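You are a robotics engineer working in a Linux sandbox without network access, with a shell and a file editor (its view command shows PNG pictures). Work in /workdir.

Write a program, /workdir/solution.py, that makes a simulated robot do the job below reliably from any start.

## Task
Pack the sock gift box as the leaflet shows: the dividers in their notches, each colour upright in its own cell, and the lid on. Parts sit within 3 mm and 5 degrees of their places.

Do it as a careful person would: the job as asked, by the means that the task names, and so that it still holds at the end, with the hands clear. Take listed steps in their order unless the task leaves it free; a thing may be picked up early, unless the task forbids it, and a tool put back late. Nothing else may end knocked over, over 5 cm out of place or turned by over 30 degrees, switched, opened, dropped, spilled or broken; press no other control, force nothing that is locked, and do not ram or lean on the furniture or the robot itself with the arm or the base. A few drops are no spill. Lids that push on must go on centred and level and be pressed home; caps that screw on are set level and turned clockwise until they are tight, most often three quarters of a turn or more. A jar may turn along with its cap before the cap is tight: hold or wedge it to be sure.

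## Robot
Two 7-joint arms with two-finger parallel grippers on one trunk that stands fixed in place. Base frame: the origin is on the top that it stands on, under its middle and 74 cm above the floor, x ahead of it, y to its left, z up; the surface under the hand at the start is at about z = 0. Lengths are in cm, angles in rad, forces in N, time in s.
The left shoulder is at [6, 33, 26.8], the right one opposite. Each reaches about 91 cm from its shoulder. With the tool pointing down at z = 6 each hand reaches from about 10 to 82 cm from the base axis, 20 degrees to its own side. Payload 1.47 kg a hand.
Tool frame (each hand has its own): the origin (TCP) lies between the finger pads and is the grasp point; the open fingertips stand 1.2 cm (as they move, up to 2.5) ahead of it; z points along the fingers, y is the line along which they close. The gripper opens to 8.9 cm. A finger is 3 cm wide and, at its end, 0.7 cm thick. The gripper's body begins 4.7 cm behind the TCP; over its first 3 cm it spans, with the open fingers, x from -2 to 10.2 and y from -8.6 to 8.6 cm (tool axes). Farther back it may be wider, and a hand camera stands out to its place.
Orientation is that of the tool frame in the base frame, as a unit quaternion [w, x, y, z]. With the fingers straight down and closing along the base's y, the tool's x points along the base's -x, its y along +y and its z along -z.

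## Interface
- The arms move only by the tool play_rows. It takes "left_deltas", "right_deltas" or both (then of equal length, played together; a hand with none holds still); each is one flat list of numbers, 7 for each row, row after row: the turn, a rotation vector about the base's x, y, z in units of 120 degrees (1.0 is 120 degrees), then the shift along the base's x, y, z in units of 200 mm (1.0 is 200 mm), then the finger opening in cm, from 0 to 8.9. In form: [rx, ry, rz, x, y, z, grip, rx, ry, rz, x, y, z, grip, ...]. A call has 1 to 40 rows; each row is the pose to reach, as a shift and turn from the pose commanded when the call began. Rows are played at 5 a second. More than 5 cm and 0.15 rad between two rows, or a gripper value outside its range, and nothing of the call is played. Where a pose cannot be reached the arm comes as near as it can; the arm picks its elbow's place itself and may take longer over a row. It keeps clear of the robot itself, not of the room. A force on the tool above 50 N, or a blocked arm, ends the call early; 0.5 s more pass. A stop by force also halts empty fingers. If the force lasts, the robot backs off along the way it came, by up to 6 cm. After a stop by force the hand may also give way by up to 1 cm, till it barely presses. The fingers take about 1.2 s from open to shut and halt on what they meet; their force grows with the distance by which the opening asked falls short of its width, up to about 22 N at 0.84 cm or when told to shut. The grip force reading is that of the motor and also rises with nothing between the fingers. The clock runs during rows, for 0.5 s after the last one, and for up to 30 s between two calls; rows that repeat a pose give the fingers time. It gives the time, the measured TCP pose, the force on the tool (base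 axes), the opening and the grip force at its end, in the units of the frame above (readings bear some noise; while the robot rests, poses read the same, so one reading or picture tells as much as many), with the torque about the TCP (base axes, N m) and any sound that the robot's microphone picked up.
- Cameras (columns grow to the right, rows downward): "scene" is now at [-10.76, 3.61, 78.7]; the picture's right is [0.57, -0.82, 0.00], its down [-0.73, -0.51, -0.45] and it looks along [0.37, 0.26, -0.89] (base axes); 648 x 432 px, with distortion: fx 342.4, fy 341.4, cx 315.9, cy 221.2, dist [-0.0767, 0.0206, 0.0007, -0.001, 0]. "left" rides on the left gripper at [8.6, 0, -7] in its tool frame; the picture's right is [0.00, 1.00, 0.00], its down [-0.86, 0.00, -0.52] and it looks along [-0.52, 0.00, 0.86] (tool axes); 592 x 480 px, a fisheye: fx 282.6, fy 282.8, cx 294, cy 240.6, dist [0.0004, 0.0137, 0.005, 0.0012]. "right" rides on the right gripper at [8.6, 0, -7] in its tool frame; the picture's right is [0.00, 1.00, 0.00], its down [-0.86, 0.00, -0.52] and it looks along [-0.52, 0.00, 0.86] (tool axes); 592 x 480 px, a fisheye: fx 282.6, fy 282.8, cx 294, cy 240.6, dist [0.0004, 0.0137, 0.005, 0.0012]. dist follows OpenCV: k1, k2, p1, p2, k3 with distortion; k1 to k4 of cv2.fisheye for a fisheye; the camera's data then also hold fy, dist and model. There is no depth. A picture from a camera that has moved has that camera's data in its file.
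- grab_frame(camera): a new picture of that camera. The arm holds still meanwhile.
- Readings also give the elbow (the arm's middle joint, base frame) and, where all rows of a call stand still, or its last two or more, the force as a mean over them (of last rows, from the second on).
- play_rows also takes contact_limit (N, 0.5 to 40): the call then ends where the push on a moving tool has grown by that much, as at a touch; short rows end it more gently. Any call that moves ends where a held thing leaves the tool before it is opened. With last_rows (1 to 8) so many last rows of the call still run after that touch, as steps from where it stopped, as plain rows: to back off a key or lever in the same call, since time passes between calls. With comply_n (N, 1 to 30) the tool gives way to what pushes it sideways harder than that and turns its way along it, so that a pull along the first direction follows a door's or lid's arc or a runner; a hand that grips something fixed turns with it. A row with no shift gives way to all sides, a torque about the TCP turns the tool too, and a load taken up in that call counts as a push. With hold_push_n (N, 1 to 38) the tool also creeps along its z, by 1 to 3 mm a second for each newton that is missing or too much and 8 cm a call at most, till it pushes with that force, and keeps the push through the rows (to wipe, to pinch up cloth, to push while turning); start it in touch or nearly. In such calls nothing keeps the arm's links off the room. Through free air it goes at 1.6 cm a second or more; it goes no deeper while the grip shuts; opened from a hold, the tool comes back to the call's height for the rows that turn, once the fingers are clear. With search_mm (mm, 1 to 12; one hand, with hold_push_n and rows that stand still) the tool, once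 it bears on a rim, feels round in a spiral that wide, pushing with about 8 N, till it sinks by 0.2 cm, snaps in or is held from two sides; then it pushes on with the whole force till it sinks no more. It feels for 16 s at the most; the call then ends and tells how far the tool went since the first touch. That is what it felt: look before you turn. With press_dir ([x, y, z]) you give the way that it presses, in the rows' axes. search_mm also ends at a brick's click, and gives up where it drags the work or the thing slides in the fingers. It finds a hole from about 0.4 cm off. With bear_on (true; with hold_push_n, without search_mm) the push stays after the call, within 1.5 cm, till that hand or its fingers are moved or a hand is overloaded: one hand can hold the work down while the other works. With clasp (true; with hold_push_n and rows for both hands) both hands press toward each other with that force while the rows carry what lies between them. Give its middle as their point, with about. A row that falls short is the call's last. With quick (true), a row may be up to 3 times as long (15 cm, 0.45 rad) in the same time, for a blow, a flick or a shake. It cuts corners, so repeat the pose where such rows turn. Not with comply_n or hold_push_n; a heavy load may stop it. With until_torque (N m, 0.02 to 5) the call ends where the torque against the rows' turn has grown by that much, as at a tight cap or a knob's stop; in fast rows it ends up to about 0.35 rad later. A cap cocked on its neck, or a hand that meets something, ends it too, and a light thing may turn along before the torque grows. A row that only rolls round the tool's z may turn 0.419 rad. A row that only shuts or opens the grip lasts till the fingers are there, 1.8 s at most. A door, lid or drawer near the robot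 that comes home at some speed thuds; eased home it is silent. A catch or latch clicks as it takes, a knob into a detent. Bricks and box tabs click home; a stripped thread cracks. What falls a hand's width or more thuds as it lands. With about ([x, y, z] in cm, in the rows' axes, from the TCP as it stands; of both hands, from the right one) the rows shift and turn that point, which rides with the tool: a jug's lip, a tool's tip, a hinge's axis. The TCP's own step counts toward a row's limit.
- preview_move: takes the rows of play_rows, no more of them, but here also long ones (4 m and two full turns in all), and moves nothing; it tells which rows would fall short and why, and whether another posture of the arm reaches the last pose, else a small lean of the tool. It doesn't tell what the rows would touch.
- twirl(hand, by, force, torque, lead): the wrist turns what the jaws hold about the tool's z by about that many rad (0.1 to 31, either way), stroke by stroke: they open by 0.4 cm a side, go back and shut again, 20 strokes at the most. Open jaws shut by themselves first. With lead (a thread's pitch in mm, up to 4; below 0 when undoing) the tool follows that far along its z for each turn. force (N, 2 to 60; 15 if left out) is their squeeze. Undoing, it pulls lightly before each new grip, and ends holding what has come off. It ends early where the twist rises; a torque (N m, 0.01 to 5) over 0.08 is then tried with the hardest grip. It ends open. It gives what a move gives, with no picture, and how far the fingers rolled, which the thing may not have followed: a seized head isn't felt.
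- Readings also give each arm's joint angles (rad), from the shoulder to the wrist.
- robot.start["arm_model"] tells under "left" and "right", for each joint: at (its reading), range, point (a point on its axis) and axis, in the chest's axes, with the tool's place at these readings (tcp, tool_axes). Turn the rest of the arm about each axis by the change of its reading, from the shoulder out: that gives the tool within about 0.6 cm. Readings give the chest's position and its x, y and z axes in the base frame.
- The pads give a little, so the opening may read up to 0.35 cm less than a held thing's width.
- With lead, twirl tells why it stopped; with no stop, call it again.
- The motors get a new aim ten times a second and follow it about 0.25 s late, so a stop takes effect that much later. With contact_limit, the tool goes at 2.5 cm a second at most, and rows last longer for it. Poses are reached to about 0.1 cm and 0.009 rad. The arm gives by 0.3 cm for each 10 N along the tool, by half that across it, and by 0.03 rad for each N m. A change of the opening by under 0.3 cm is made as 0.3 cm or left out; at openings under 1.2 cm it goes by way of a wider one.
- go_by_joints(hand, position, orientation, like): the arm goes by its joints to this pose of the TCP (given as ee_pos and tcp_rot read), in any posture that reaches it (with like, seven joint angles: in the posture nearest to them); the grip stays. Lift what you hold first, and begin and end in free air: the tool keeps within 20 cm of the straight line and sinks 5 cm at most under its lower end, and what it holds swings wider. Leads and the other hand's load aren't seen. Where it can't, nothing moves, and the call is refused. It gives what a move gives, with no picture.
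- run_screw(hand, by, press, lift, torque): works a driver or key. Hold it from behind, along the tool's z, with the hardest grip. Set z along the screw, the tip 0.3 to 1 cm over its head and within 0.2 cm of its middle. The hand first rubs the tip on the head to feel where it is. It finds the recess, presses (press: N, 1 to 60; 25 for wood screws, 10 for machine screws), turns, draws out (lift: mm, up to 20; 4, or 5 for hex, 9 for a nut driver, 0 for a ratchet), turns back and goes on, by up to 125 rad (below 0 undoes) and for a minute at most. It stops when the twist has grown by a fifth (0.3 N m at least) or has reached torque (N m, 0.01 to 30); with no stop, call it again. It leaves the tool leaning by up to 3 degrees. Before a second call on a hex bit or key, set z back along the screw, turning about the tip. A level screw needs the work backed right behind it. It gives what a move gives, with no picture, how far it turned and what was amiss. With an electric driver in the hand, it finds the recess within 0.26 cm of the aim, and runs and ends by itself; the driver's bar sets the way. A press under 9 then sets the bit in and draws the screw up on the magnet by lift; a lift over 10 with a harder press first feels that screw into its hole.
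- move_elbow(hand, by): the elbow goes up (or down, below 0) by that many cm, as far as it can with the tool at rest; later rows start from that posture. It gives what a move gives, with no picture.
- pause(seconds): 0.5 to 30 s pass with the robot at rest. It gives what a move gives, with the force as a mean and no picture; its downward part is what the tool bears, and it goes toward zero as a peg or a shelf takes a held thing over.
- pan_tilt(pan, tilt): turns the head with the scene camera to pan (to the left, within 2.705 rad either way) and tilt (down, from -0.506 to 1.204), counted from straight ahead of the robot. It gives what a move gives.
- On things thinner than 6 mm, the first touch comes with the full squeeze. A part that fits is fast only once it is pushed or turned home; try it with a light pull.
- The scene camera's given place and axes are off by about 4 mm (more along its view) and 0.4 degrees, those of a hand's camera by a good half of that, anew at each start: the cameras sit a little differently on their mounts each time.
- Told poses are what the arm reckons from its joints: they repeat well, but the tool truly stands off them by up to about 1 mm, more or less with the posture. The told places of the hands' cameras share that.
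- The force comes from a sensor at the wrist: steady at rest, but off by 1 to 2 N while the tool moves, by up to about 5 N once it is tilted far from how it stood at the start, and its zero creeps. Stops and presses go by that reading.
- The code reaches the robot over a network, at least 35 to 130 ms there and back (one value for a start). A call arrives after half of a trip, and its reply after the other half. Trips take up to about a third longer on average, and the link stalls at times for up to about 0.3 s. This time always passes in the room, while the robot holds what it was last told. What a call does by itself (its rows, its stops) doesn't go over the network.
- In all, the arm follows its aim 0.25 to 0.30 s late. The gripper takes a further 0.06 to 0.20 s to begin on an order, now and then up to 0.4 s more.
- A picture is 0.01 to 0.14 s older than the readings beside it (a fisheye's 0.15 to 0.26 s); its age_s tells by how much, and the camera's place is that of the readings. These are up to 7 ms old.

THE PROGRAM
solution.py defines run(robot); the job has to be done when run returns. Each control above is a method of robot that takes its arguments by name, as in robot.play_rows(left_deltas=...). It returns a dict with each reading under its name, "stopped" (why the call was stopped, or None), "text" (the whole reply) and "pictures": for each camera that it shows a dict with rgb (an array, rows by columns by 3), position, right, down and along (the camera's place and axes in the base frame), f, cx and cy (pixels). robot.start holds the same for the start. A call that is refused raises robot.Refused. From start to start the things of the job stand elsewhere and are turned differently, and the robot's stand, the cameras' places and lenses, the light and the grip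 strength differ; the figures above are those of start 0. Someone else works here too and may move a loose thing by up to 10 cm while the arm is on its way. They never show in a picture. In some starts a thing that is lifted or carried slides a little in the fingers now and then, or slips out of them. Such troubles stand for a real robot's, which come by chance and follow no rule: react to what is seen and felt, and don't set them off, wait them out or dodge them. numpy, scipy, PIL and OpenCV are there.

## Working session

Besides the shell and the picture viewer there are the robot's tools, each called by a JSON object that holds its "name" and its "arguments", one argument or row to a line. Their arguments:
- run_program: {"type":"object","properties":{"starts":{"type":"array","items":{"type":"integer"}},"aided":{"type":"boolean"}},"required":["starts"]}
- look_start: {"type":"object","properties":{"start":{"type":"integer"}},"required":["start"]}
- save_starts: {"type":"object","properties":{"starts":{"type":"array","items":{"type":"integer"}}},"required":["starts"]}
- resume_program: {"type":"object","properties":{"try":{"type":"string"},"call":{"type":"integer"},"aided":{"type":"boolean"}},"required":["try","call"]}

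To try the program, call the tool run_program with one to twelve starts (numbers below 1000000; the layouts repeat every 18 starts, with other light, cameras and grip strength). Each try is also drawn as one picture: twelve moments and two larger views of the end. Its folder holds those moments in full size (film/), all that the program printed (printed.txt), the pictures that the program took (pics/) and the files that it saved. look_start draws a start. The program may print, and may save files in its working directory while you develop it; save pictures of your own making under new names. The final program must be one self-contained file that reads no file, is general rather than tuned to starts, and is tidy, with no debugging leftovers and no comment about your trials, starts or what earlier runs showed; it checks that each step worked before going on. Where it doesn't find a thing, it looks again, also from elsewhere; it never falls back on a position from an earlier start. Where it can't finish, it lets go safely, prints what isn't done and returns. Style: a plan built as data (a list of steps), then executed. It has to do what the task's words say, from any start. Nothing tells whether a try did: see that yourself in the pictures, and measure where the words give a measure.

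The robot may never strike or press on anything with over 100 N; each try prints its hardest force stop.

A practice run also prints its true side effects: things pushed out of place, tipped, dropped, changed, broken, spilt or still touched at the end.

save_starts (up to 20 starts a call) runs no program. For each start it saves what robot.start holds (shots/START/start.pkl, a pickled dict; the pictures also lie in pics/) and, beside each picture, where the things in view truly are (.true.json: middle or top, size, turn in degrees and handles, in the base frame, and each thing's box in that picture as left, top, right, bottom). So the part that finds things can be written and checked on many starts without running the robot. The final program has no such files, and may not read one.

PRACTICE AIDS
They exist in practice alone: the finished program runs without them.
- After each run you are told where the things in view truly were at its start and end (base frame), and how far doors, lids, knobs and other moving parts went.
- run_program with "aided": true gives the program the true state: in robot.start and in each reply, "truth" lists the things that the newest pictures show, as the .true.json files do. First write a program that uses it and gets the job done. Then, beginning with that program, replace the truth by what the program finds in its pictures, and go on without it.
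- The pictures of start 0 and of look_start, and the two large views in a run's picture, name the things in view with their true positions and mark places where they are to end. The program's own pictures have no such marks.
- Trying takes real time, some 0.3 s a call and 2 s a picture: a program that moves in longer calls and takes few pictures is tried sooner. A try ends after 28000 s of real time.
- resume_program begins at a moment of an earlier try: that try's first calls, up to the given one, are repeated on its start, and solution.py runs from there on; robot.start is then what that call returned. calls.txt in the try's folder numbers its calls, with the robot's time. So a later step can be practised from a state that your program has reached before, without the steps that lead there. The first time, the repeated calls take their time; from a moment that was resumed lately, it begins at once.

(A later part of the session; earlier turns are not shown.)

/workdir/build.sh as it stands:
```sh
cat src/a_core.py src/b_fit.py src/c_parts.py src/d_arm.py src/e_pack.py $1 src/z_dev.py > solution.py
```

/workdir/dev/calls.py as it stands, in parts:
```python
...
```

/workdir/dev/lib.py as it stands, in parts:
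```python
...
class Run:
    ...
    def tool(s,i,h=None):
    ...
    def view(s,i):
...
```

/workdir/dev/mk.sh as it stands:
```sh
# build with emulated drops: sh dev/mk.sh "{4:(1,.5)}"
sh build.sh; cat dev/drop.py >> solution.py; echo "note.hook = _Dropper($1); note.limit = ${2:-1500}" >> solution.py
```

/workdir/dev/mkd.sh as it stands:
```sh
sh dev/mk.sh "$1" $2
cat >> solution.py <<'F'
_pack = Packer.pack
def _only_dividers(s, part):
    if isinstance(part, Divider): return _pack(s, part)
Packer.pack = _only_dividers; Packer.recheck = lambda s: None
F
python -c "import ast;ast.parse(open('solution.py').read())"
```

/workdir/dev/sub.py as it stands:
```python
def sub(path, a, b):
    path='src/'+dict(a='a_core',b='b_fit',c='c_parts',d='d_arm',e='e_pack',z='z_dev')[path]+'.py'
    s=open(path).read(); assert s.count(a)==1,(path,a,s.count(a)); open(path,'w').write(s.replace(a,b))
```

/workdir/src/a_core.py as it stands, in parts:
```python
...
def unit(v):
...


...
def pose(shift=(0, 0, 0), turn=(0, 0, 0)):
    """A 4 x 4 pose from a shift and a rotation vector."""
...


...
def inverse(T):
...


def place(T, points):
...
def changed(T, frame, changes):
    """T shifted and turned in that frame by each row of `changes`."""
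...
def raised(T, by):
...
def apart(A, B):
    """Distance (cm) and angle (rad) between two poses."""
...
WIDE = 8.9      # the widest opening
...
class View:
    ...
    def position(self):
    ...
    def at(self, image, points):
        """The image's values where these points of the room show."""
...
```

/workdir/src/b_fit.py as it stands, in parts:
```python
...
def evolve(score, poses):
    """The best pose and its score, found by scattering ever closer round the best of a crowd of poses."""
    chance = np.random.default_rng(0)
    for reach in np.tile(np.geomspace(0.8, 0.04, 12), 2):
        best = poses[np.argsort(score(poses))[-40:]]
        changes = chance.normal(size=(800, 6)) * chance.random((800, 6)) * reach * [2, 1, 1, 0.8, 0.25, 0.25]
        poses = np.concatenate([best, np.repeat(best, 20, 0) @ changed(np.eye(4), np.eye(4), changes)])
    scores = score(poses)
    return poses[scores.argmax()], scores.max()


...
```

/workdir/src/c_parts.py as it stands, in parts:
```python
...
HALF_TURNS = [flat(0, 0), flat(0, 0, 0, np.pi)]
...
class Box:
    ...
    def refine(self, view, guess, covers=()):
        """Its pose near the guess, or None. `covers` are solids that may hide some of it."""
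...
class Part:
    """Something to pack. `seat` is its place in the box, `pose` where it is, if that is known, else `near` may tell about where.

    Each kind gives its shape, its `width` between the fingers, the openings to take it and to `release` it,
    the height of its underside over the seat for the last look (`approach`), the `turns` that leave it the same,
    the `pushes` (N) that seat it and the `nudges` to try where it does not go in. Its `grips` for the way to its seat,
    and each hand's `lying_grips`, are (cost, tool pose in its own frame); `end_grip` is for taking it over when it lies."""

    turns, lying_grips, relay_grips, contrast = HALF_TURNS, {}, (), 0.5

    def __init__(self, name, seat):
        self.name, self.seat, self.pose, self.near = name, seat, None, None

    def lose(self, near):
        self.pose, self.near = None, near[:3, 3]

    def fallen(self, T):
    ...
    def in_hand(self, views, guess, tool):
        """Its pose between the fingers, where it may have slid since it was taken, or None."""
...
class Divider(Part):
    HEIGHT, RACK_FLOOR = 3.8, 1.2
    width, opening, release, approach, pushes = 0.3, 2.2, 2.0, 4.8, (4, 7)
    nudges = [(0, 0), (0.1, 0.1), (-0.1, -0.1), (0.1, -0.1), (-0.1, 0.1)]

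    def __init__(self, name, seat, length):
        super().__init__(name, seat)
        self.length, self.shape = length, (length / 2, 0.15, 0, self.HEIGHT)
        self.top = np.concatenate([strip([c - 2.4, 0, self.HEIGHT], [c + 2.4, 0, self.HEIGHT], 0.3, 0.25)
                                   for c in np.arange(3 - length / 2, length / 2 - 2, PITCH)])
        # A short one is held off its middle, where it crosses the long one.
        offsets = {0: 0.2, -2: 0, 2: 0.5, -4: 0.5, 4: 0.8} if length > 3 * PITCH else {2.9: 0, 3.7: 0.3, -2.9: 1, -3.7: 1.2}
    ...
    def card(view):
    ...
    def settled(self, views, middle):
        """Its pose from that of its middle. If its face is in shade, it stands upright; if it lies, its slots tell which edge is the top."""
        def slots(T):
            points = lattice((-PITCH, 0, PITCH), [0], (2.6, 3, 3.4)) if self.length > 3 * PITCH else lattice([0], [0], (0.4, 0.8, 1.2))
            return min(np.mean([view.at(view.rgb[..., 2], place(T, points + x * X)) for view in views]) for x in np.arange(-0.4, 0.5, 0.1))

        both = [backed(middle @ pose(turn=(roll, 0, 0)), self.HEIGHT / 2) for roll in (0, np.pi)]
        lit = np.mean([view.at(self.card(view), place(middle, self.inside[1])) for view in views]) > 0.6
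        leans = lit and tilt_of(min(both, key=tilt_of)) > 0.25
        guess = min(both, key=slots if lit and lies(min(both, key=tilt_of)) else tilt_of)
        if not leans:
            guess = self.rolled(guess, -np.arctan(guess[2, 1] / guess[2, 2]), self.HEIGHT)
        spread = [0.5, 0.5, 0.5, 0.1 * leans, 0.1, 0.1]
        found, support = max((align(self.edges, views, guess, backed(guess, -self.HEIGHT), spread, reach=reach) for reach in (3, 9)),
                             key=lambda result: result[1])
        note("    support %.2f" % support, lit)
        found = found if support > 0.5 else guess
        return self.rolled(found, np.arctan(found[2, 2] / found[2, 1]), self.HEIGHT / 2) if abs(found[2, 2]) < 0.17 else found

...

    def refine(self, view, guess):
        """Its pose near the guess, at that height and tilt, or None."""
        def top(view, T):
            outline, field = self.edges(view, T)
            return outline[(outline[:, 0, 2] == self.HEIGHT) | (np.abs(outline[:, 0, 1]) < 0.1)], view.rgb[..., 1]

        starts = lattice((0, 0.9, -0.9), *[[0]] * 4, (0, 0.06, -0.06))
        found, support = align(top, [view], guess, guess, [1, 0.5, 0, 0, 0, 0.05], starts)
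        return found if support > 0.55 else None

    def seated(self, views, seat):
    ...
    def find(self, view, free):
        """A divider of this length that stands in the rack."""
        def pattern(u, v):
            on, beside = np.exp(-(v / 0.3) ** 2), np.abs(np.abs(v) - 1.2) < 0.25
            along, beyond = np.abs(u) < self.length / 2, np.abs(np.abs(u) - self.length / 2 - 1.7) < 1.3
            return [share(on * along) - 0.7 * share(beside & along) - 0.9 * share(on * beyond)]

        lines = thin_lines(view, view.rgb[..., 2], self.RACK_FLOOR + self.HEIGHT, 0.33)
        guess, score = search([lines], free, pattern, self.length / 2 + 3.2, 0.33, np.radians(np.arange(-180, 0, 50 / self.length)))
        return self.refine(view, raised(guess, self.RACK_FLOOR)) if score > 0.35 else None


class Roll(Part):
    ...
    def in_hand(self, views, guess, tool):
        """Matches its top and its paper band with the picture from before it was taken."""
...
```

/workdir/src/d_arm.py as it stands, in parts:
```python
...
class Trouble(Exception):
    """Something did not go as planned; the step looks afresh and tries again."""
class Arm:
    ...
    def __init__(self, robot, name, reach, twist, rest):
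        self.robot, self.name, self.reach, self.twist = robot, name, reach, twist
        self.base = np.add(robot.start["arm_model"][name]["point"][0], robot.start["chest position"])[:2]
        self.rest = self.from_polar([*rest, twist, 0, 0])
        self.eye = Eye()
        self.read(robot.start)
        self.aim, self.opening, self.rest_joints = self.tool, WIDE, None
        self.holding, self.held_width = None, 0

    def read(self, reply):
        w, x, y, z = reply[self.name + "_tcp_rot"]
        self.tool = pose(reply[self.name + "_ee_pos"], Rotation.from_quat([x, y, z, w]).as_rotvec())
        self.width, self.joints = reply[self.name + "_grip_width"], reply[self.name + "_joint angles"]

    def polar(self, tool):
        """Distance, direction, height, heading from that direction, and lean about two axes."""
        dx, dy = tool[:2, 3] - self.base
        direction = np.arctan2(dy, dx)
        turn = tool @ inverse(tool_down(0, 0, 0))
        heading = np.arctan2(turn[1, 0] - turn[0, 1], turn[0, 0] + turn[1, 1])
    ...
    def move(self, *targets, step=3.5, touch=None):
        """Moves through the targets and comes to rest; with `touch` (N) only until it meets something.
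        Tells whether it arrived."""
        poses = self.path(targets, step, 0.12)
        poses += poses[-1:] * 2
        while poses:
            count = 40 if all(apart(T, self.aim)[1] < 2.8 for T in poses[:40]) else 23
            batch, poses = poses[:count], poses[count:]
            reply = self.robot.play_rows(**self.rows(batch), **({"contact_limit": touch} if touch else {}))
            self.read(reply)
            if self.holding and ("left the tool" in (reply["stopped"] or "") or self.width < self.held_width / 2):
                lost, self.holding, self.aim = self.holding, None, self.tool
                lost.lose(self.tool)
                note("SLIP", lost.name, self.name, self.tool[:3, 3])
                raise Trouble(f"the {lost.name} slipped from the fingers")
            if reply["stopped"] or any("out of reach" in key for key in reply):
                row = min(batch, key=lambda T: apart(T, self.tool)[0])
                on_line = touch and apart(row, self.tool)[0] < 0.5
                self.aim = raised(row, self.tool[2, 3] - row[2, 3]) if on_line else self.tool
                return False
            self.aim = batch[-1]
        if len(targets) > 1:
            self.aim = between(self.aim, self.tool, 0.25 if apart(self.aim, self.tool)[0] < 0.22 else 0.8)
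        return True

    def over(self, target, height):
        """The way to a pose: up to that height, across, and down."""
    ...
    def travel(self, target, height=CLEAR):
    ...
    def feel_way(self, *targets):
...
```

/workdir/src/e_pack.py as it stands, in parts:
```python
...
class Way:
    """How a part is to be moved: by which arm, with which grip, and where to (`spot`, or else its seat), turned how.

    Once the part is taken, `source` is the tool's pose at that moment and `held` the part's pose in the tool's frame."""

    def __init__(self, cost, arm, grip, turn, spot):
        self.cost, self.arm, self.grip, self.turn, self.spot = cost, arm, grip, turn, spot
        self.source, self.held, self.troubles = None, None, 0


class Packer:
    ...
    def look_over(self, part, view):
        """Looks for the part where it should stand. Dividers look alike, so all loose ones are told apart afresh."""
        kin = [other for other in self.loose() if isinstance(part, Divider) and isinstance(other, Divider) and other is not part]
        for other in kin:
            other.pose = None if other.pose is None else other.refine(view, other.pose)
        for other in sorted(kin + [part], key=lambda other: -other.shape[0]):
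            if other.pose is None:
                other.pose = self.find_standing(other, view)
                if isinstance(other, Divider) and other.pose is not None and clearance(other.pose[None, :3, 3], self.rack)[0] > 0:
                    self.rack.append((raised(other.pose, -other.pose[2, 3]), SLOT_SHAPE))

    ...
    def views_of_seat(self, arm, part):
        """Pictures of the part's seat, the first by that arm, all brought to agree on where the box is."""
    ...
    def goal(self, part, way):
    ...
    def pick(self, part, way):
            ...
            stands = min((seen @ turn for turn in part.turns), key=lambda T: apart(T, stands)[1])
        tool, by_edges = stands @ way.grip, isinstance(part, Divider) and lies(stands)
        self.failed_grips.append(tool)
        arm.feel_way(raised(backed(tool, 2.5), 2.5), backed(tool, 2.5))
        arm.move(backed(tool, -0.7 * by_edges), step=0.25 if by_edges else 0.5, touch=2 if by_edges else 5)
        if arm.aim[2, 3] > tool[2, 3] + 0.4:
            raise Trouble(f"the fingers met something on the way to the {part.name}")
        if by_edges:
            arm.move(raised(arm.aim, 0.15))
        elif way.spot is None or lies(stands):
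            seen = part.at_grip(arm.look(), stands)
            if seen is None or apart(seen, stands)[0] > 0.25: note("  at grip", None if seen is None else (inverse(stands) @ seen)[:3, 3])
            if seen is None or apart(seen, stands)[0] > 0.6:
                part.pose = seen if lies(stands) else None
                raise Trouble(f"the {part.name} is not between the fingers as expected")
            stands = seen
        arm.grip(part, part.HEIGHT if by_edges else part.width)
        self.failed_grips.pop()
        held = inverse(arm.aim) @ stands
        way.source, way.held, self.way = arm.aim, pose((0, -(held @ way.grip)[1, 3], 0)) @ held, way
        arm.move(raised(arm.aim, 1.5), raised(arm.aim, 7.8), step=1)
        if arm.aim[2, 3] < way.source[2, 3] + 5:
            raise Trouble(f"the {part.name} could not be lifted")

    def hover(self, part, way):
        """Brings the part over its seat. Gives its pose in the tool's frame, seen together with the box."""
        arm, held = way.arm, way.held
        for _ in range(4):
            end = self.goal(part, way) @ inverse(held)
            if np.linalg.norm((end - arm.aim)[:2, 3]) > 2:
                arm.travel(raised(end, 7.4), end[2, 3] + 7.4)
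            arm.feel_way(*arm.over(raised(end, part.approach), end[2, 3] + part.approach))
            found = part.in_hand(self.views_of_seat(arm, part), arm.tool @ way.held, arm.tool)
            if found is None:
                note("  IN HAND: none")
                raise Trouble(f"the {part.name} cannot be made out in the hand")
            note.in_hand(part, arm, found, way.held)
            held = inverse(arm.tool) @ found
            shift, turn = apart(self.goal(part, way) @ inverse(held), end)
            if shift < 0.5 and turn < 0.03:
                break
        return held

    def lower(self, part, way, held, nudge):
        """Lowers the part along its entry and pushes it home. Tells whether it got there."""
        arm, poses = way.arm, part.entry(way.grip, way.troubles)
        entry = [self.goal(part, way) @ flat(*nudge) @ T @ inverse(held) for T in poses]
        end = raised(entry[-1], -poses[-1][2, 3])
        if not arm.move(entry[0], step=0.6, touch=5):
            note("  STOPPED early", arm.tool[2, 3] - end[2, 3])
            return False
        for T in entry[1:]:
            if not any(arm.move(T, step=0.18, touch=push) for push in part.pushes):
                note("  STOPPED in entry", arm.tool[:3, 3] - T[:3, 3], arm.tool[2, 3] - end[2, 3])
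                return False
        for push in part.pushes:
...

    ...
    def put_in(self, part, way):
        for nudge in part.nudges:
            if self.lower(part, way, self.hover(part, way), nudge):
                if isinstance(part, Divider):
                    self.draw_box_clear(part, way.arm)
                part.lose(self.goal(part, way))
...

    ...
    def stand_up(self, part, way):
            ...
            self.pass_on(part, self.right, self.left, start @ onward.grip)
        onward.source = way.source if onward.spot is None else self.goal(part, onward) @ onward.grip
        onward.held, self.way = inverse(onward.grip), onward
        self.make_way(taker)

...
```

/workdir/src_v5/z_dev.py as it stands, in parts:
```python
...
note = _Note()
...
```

```bash
cd /workdir && cp -r src src_v6 && cat > /tmp/e1.py <<'E'
exec(open('dev/sub.py').read())
# 1. lower threshold for a divider that is only re-measured
sub('c','''    def refine(self, view, guess):
        """Its pose near the guess, at that height and tilt, or None."""
        def top(view, T):''','''    def refine(self, view, guess, least=0.3):
        """Its pose near the guess, at that height and tilt, or None."""
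        def top(view, T):''')
sub('c','''[1, 0.5, 0, 0, 0, 0.05], starts)
        return found if support > 0.55 else None''','''[1, 0.5, 0, 0, 0, 0.05], starts)
        note("    top %.2f" % support)
        return found if support > least else None''')
sub('c','return self.refine(view, raised(guess, self.RACK_FLOOR)) if score > 0.35 else None','return self.refine(view, raised(guess, self.RACK_FLOOR), 0.55) if score > 0.35 else None')
sub('e','other.pose = None if other.pose is None else other.refine(view, other.pose)','other.pose = None if other.pose is None else other.refine(view, other.pose, 0.55)')
# 2. lit weighted by how face-on
sub('c','''        lit = np.mean([view.at(self.card(view), place(middle, self.inside[1])) for view in views]) > 0.6
''','''        face_on = [unit(place(inverse(middle), view.position()))[1] ** 2 for view in views]
        lit = np.average([view.at(self.card(view), place(middle, self.inside[1])).mean() for view in views], weights=face_on) > 0.6
''')
sub('c','''    width, opening, release, approach, pushes = 0.3, 2.2, 2.0, 4.8, (4, 7)
''','''    width, opening, release, approach, pushes, contrast = 0.3, 2.2, 2.0, 4.8, (4, 7), 0.6
''')
sub('b','''        poses = np.concatenate([best, np.repeat(best, 20, 0) @ changed(np.eye(4), np.eye(4), changes)])
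''','''        changes[:, 1] += changes[:, 3] * chance.choice([-1.9, 0, 1.9], 800)    # some roll round an edge
        poses = np.concatenate([best, np.repeat(best, 20, 0) @ changed(np.eye(4), np.eye(4), changes)])
''')
E
python /tmp/e1.py && sh build.sh && cat dev/tseek.py dev/bad.py && time python dev/tseek.py '02[56]_start[2345]*' divider > out/ts.txt; wc -l out/ts.txt; python dev/bad.py < out/ts.txt
```

```text
# replay recorded 3D seeks:  tseek.py PATTERN [name filter]
exec(open('dev/lib.py').read())
import glob,pickle
def mk(name):
    return Divider(name,np.eye(4),23.5 if 'long' in name else 11.9) if 'divider' in name else Lid(name,np.eye(4)) if name=='lid' else Roll(name,np.eye(4))
def cases(pat,flt=''):
    for f in sorted(glob.glob(f'runs/{pat}/seeks.pkl')):
        d=os.path.dirname(f); R=None; seen=set(); prev=0
        for s in pickle.load(open(f,'rb')):
            lo,prev=prev,s['i']
            if flt not in s['name']: continue
            R=R or Run(d[6:8]+'_'+d.split('start')[1])
            ok=lambda i: R.cam(i)!='scene' and abs(R.tool(i)[2,3]-21)<.3 and R.reading(i)[R.cam(i)+'_grip_width']<.1
            idx=[i for i in sorted(R.F) if i<=s['i'] and ok(i)][-s['n']:] if 'n' in s else [i for i in sorted(R.F) if lo<i<=s['i'] and ok(i) and i>s['i']-25][-3:]
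            T={tuple(t['centre']):t for i in idx for t in R.log[i][2].get('truth',[]) if s['name'] in t['name']}
            oth=s['others']
            T=[t for t in T.values() if 'divider' not in t['name'] or clearance(np.array([t['centre']]),oth[3:])[0]>.15]
            t=min(T,key=lambda t:np.linalg.norm(np.subtract(t['centre'],s['site'])[:2])) if T else None
            key=(s['name'],tuple(np.round(t['centre'])) if t else None,tuple(np.round(np.array(s['site'][:2])/8)),len(idx))
            if key in seen or len(idx)<2: continue
            seen.add(key); yield d[5:],R,s,idx,t
def fmt(d,s,idx,t,P,part):
    pass
if __name__=='__main__':
    for d,R,s,idx,t in cases(*sys.argv[1:]):
        part=mk(s['name']); note.r=type('L',(),dict(_log=[0]))(); note.lines=[]
        bd=(cv2.imread(R.dir+'/backdrop.png',0)[::-1,::-1].astype(float)-128)/20
        t0=time.time(); P=part.seek([R.view(i) for i in idx],s['site'],bd>2,s['others'])
        c=None if P is None else place(P,[0,0,dict(Divider=1.9,Roll=3.1,Lid=3.2)[type(part).__name__]])
        L=[l.split() for l in note.lines]
        print(d[1:3]+d[9:],s['i'],s['name'][:5],len(idx),' '.join(l[2] for l in L),'d%.0f'%np.linalg.norm(np.subtract(t['centre'],s['site'])[:2]) if t else '','T',t and (t['centre'][2],t['tilt']),None if P is None else (np.round(c-(t['centre'] if t else 0),1).tolist(),round(np.degrees(tilt_of(P)))),flush=True)
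import sys,re
n=0
for l in sys.stdin:
    m=re.search(r'T \(([-\d.]+), (\d+)\) \(\[(.*)\], (\d+)\)',l); d=re.search(r' d(\d+) ',l)
    if m and max(abs(float(x)) for x in m[3].split(','))<=.25 and abs(int(m[2])-int(m[4]))<5: n+=1
    elif l.strip().endswith('None') and (not d or int(d[1])>22): pass
    else: print(l,end='')
print('good',n)
148 out/ts.txt
2520 134 long  5 0.59 d0 T (4.2, 0) None
2527 206 short 3 0.56 d5 T (1.9, 0) None
2550 276 short 2 0.93 0.67 d1 T (3.1, 0) ([-3.9, -0.7, -0.6], 90)
2551 65 long  3 0.33 d6 T (0.2, 90) None
2552 254 short 2 0.91 0.78 d2 T (3.1, 7) ([0.2, -0.0, 0.0], 0)
2620 509 short 4 0.75 0.59 d2 T (2.9, 73) ([-0.1, 0.0, -0.2], 78)
2650 197 short 3 0.81 0.44 d1 T (5.8, 14) ([0.1, -0.3, -0.3], 6)
2650 210 short 6 0.89 0.63 d1 T (5.8, 14) ([-0.1, -0.4, 0.0], 5)
2653 69 long  3 0.60 d0 T (4.6, 12) None
2653 426 short 2 0.76 0.35 d20 T (0.2, 90) ([0.5, -0.2, 1.2], 22)
2656 147 short 6 0.66 0.19 d27 T (2.5, 90) ([0.9, -3.7, 3.5], 116)
2657 98 short 3 0.97 0.51 d2 T (2.9, 73) ([0.0, 0.1, 0.1], 67)
2657 110 short 6 1.02 0.56 d2 T (2.9, 73) ([0.2, 0.1, 0.4], 54)
2657 308 short 6 0.90 0.67 d2 T (2.8, 75) ([-0.1, 0.1, -0.2], 90)
2657 328 short 2 1.01 0.65 d2 T (2.8, 76) ([0.0, 0.1, 0.0], 70)
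2657 344 short 5 0.97 0.66 d2 T (2.8, 76) ([0.0, 0.0, 0.1], 70)
2657 399 short 2 0.94 0.67 d2 T (2.9, 74) ([0.0, 0.1, 0.0], 67)
2657 578 short 2 0.99 0.67 d2 T (2.8, 77) ([-0.1, 0.1, 0.1], 71)
2657 591 short 5 1.00 0.66 d2 T (2.8, 77) ([-0.1, 0.1, 0.1], 71)
2659 66 long  3 0.61 0.49 d29 T (6.0, 20) ([15.9, -25.3, -3.9], 29)
2659 72 long  5 0.64 0.44 d2 T (6.0, 20) ([-0.3, -1.2, 1.1], 19)
good 103
real	4m35.139s
user	4m16.872s
sys	0m23.410s
```

```bash
cd /workdir && cat > /tmp/e2.py <<'E'
exec(open('dev/sub.py').read())
sub('c','(4, 7), 0.6','(4, 7), 0.55')
sub('e','''    Once the part is taken, `source` is the tool's pose at that moment and `held` the part's pose in the tool's frame."""
''','''    Once the part is taken, `source` is the tool's pose at that moment, `held` the part's pose in the tool's frame
    at that moment, and `seen` that pose as it was last seen."""
''')
sub('e','''        self.source, self.held, self.troubles = None, None, 0
''','''        self.source, self.held, self.seen, self.troubles = None, None, None, 0

    def begin(self, source, held):
        self.source, self.held, self.seen = source, held, held
        return self
''')
sub('e','''        way.source, way.held, self.way = arm.aim, pose((0, -(held @ way.grip)[1, 3], 0)) @ held, way
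''','''        self.way = way.begin(arm.aim, pose((0, -(held @ way.grip)[1, 3], 0)) @ held)
''')
sub('e','''        onward.source = way.source if onward.spot is None else self.goal(part, onward) @ onward.grip
        onward.held, self.way = inverse(onward.grip), onward
''','''        self.way = onward.begin(way.source if onward.spot is None else self.goal(part, onward) @ onward.grip, inverse(onward.grip))
''')
sub('e','''        """Brings the part over its seat. Gives its pose in the tool's frame, seen together with the box."""
        arm, held = way.arm, way.held
        for _ in range(4):
            end = self.goal(part, way) @ inverse(held)
            if np.linalg.norm((end - arm.aim)[:2, 3]) > 2:
                arm.travel(raised(end, 7.4), end[2, 3] + 7.4)
            arm.feel_way(*arm.over(raised(end, part.approach), end[2, 3] + part.approach))
            found = part.in_hand(self.views_of_seat(arm, part), arm.tool @ way.held, arm.tool)
            if found is None:
                note("  IN HAND: none")
                raise Trouble(f"the {part.name} cannot be made out in the hand")
            note.in_hand(part, arm, found, way.held)
            held = inverse(arm.tool) @ found
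            shift, turn = apart(self.goal(part, way) @ inverse(held), end)
            if shift < 0.5 and turn < 0.03:
                break
        return held

    def lower(self, part, way, held, nudge):
''','''        """Brings the part over its seat, and looks how it sits in the hand and where the box is."""
        arm = way.arm
        for _ in range(4):
            end = self.goal(part, way) @ inverse(way.seen)
            if np.linalg.norm((end - arm.aim)[:2, 3]) > 2:
                arm.travel(raised(end, part.carry), end[2, 3] + part.carry)
            arrived = arm.move(*arm.over(raised(end, part.approach), end[2, 3] + part.approach), step=0.5, touch=5)
            views = self.views_of_seat(arm, part)
            found = part.in_hand(views, arm.tool @ way.held, arm.tool)
            found = part.in_hand(views, arm.tool @ way.seen, arm.tool) if found is None else found
            if found is None:
                note("  IN HAND: none")
                raise Trouble(f"the {part.name} cannot be made out in the hand")
            note.in_hand(part, arm, found, way.held)
            way.seen = inverse(arm.tool) @ found
            shift, turn = apart(self.goal(part, way) @ inverse(way.seen), end)
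            if arrived and shift < 0.5 and turn < 0.03:
                return
        if not arrived:
            raise Trouble(f"the {part.name} met something over its place")

    def lower(self, part, way, nudge):
''')
sub('e','@ T @ inverse(held) for T in poses]','@ T @ inverse(way.seen) for T in poses]')
sub('e','''            if self.lower(part, way, self.hover(part, way), nudge):
''','''            self.hover(part, way)
            if self.lower(part, way, nudge):
''')
sub('c','''    the height of its underside over the seat for the last look (`approach`), the `turns` that leave it the same,
''','''    its heights over the seat to `carry` it and for the last look (`approach`), the `turns` that leave it the same,
''')
sub('c','turns, lying_grips, relay_grips, contrast = HALF_TURNS, {}, (), 0.5','turns, lying_grips, relay_grips, carry, contrast = HALF_TURNS, {}, (), 7.4, 0.5')
sub('c','width, opening, release, approach, pushes, contrast = 0.3, 2.2, 2.0, 4.8, (4, 7), 0.55','width, opening, release, carry, approach, pushes, contrast = 0.3, 2.2, 2.0, 9, 4.8, (4, 7), 0.55')
# slip check shared by all moves
sub('d','''            self.read(reply)
            if self.holding and ("left the tool" in (reply["stopped"] or "") or self.width < self.held_width / 2):
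                lost, self.holding, self.aim = self.holding, None, self.tool
                lost.lose(self.tool)
                note("SLIP", lost.name, self.name, self.tool[:3, 3])
                raise Trouble(f"the {lost.name} slipped from the fingers")
''','''            self.read(reply)
''')
sub('d','''        self.read(robot.start)
        self.aim, self.opening, self.rest_joints = self.tool, WIDE, None
        self.holding, self.held_width = None, 0

    def read(self, reply):
''','''        self.holding, self.held_width = None, 0
        self.read(robot.start)
        self.aim, self.opening, self.rest_joints = self.tool, WIDE, None

    def read(self, reply):
        """Takes in the readings after a move, and checks that what the hand held is still there."""
''')
sub('d','''reply[self.name + "_joint angles"]
''','''reply[self.name + "_joint angles"]
        if self.holding and ("left the tool" in (reply["stopped"] or "") or self.width < self.held_width / 2):
            lost, self.holding, self.aim = self.holding, None, self.tool
            lost.lose(self.tool)
            note("SLIP", lost.name, self.name, self.tool[:3, 3])
            raise Trouble(f"the {lost.name} slipped from the fingers")
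''')
E
python /tmp/e2.py; python dev/calls.py 26_53 330 346; cat dev/slips.py
```

```text
330 pic left
331 play left 17 t 613.1 [11.15, 62.57, 21.97] F [0.7, 0.2, -0.3] M [-0.03, 0.11, 0.0] w 0.0  
332 preview_move every row is in reach
333 preview_move every row is in reach
334 play left 15 t 617.6 [28.32, 44.47, 16.99] F [0.5, 0.3, -0.3] M [-0.04, 0.08, -0.02] w 5.0  
335 play left 15 t 621.2 [28.38, 44.48, 10.73] F [0.7, 0.2, -0.2] M [-0.03, 0.11, 0.0] w 5.0  
336 play left 9 t 623.6 [28.37, 44.46, 7.27] F [0.5, 0.3, 0.0] M [-0.03, 0.09, 0.0] w 5.0  
337 play left 15 t 626.7 [28.4, 44.51, 4.55] F [0.8, 0.0, 0.2] M [-0.04, 0.11, 0.02] w 5.04 stopped in row 13 (left hand): the force on the tool changed by as much as was asked; the commanded pose now lies on the row's line, as far along as the tool got [('stopped in row 13 (left hand)', "the force on the tool changed by as much as was asked; the commanded pose now lies on the row's line, as far along as the tool got")]
338 play left 3 t 627.9 [28.38, 44.51, 4.69] F [1.0, -0.1, -0.1] M [0.02, 0.16, 0.01] w 5.0  
339 play left 3 t 629.6 [28.4, 44.51, 4.73] F [0.7, -0.1, -0.2] M [-0.02, 0.12, 0.0] w 3.8  
340 play left 11 t 632.4 [28.41, 44.5, 12.54] F [0.6, 0.0, -0.7] M [0.0, 0.11, 0.0] w 3.8  
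341 play left 16 t 636.2 [11.18, 62.53, 21.98] F [0.6, 0.1, -0.3] M [-0.01, 0.1, 0.0] w 3.8  
342 go_b left 0 t 637.5 [11.2, 62.53, 22.02] F [0.7, 0.1, -0.1] M [0.0, 0.11, -0.01] w 3.28  [('heard', 'thud')]
343 go_b right 0 t 638.1 [36.82, -41.25, 28.01] F [-0.1, -0.5, -0.5] M [0.08, -0.01, 0.0] w 0.0 stopped (left hand): the held thing left the tool; the commanded pose is now the measured one [('stopped (left hand)', 'the held thing left the tool; the commanded pose is now the measured one')]
344 play left 23 t 643.4 [33.59, 32.09, 25.71] F [0.4, 0.0, -0.2] M [0.02, 0.08, -0.01] w 0.0  
345 paus right 0 t 645.4 [36.81, -41.25, 28.01] F [-0.2, -0.6, -0.4] M [0.08, -0.02, 0.0] w 0.0  
346 play left 3 t 646.6 [33.57, 32.11, 25.7] F [0.9, 0.0, -0.4] M [0.01, 0.15, 0.0] w 0.0  
import sys; sys.path.insert(0,'dev')
import geo,glob,pickle,numpy as np
for d in sorted(glob.glob('runs/'+(sys.argv[1] if len(sys.argv)>1 else '')+'*')):
    try: log=pickle.load(open(d+'/log.pkl','rb'))
    except Exception as e: continue
    last=None
    if len(log[0])!=3: continue
    for i,(n,kw,r) in enumerate(log):
        if not isinstance(r,dict) or 'left_ee_pos' not in r: continue
        if n=='play_rows' and 'left the tool' in (r['stopped'] or ''):
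            h='left' if 'left_deltas' in kw else 'right'; rows=np.reshape(kw[h+'_deltas'],(-1,7))
            print(d,i,h,'from',last[h+'_ee_pos'],'w',last[h+'_grip_width'],'to',r[h+'_ee_pos'],'aim',(rows[-1,3:6]*20).round(1),'dt %.1f'%(r['time']-last['time']),r['stopped'][:40])
        last=r
```

```bash
cd /workdir && cat > /tmp/e3.py <<'E'
exec(open('dev/sub.py').read())
sub('d','''        self.holding, self.held_width = None, 0
        self.read(robot.start)
''','''        self.tool, self.holding, self.held_width = None, None, 0
        self.read(robot.start)
''')
sub('d','''        self.tool = pose(reply[self.name + "_ee_pos"], Rotation.from_quat([x, y, z, w]).as_rotvec())
''','''        before, self.tool = self.tool, pose(reply[self.name + "_ee_pos"], Rotation.from_quat([x, y, z, w]).as_rotvec())
''')
sub('d','''        if self.holding and ("left the tool" in (reply["stopped"] or "") or self.width < self.held_width / 2):
            lost, self.holding, self.aim = self.holding, None, self.tool
            lost.lose(self.tool)
            note("SLIP", lost.name, self.name, self.tool[:3, 3])
''','''        just_lost = self.holding and "left the tool" in (reply["stopped"] or "")
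        if just_lost or self.holding and self.width < self.held_width / 2:
            lost, self.holding, self.aim = self.holding, None, self.tool
            lost.lose(self.tool if just_lost else before)
            note("SLIP", lost.name, self.name, self.tool[:3, 3])
''')
sub('e','arm.move(raised(arm.aim, 0.15))','arm.move(raised(arm.aim, 0.1))')
E
python /tmp/e3.py; cat dev/drop.py | tail -8; sh dev/mkd.sh "[(range(0,4),2,.25)]" 1000
```

```text
                    rows = np.reshape(kw[key], (-1, 7)).copy()
                    k = int(s.plan.pop(i)[1] * (len(rows) - 3))
                    rows = rows[:k + 3]; rows[k:, 6] = min(arm.width + 2.5, 8.9)
                    r.play_rows(**{key: rows.ravel().tolist()})
                    r.pause(seconds=1)
                    rep = r.play_rows(**{key: [0, 0, 0, 0, 0, 0, 0] * 2})
                    note('DROP', arm.holding.name, s.n, k, rep[arm.name + '_ee_pos'])
                    return rep
```

```bash
cd /workdir && sed -i "s/^                    return rep$/                    return dict(rep, stopped='left the tool')/" dev/drop.py && sh dev/mkd.sh "[(range(0,4),2,.25)]" 1000 && tail -12 solution.py
```

```text
                    k = int(s.plan.pop(i)[1] * (len(rows) - 3))
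                    rows = rows[:k + 3]; rows[k:, 6] = min(arm.width + 2.5, 8.9)
                    r.play_rows(**{key: rows.ravel().tolist()})
                    r.pause(seconds=1)
                    rep = r.play_rows(**{key: [0, 0, 0, 0, 0, 0, 0] * 2})
                    note('DROP', arm.holding.name, s.n, k, rep[arm.name + '_ee_pos'])
                    return dict(rep, stopped='left the tool')
note.hook = _Dropper([(range(0,4),2,.25)]); note.limit = 1000
_pack = Packer.pack
def _only_dividers(s, part):
    if isinstance(part, Divider): return _pack(s, part)
Packer.pack = _only_dividers; Packer.recheck = lambda s: None
```

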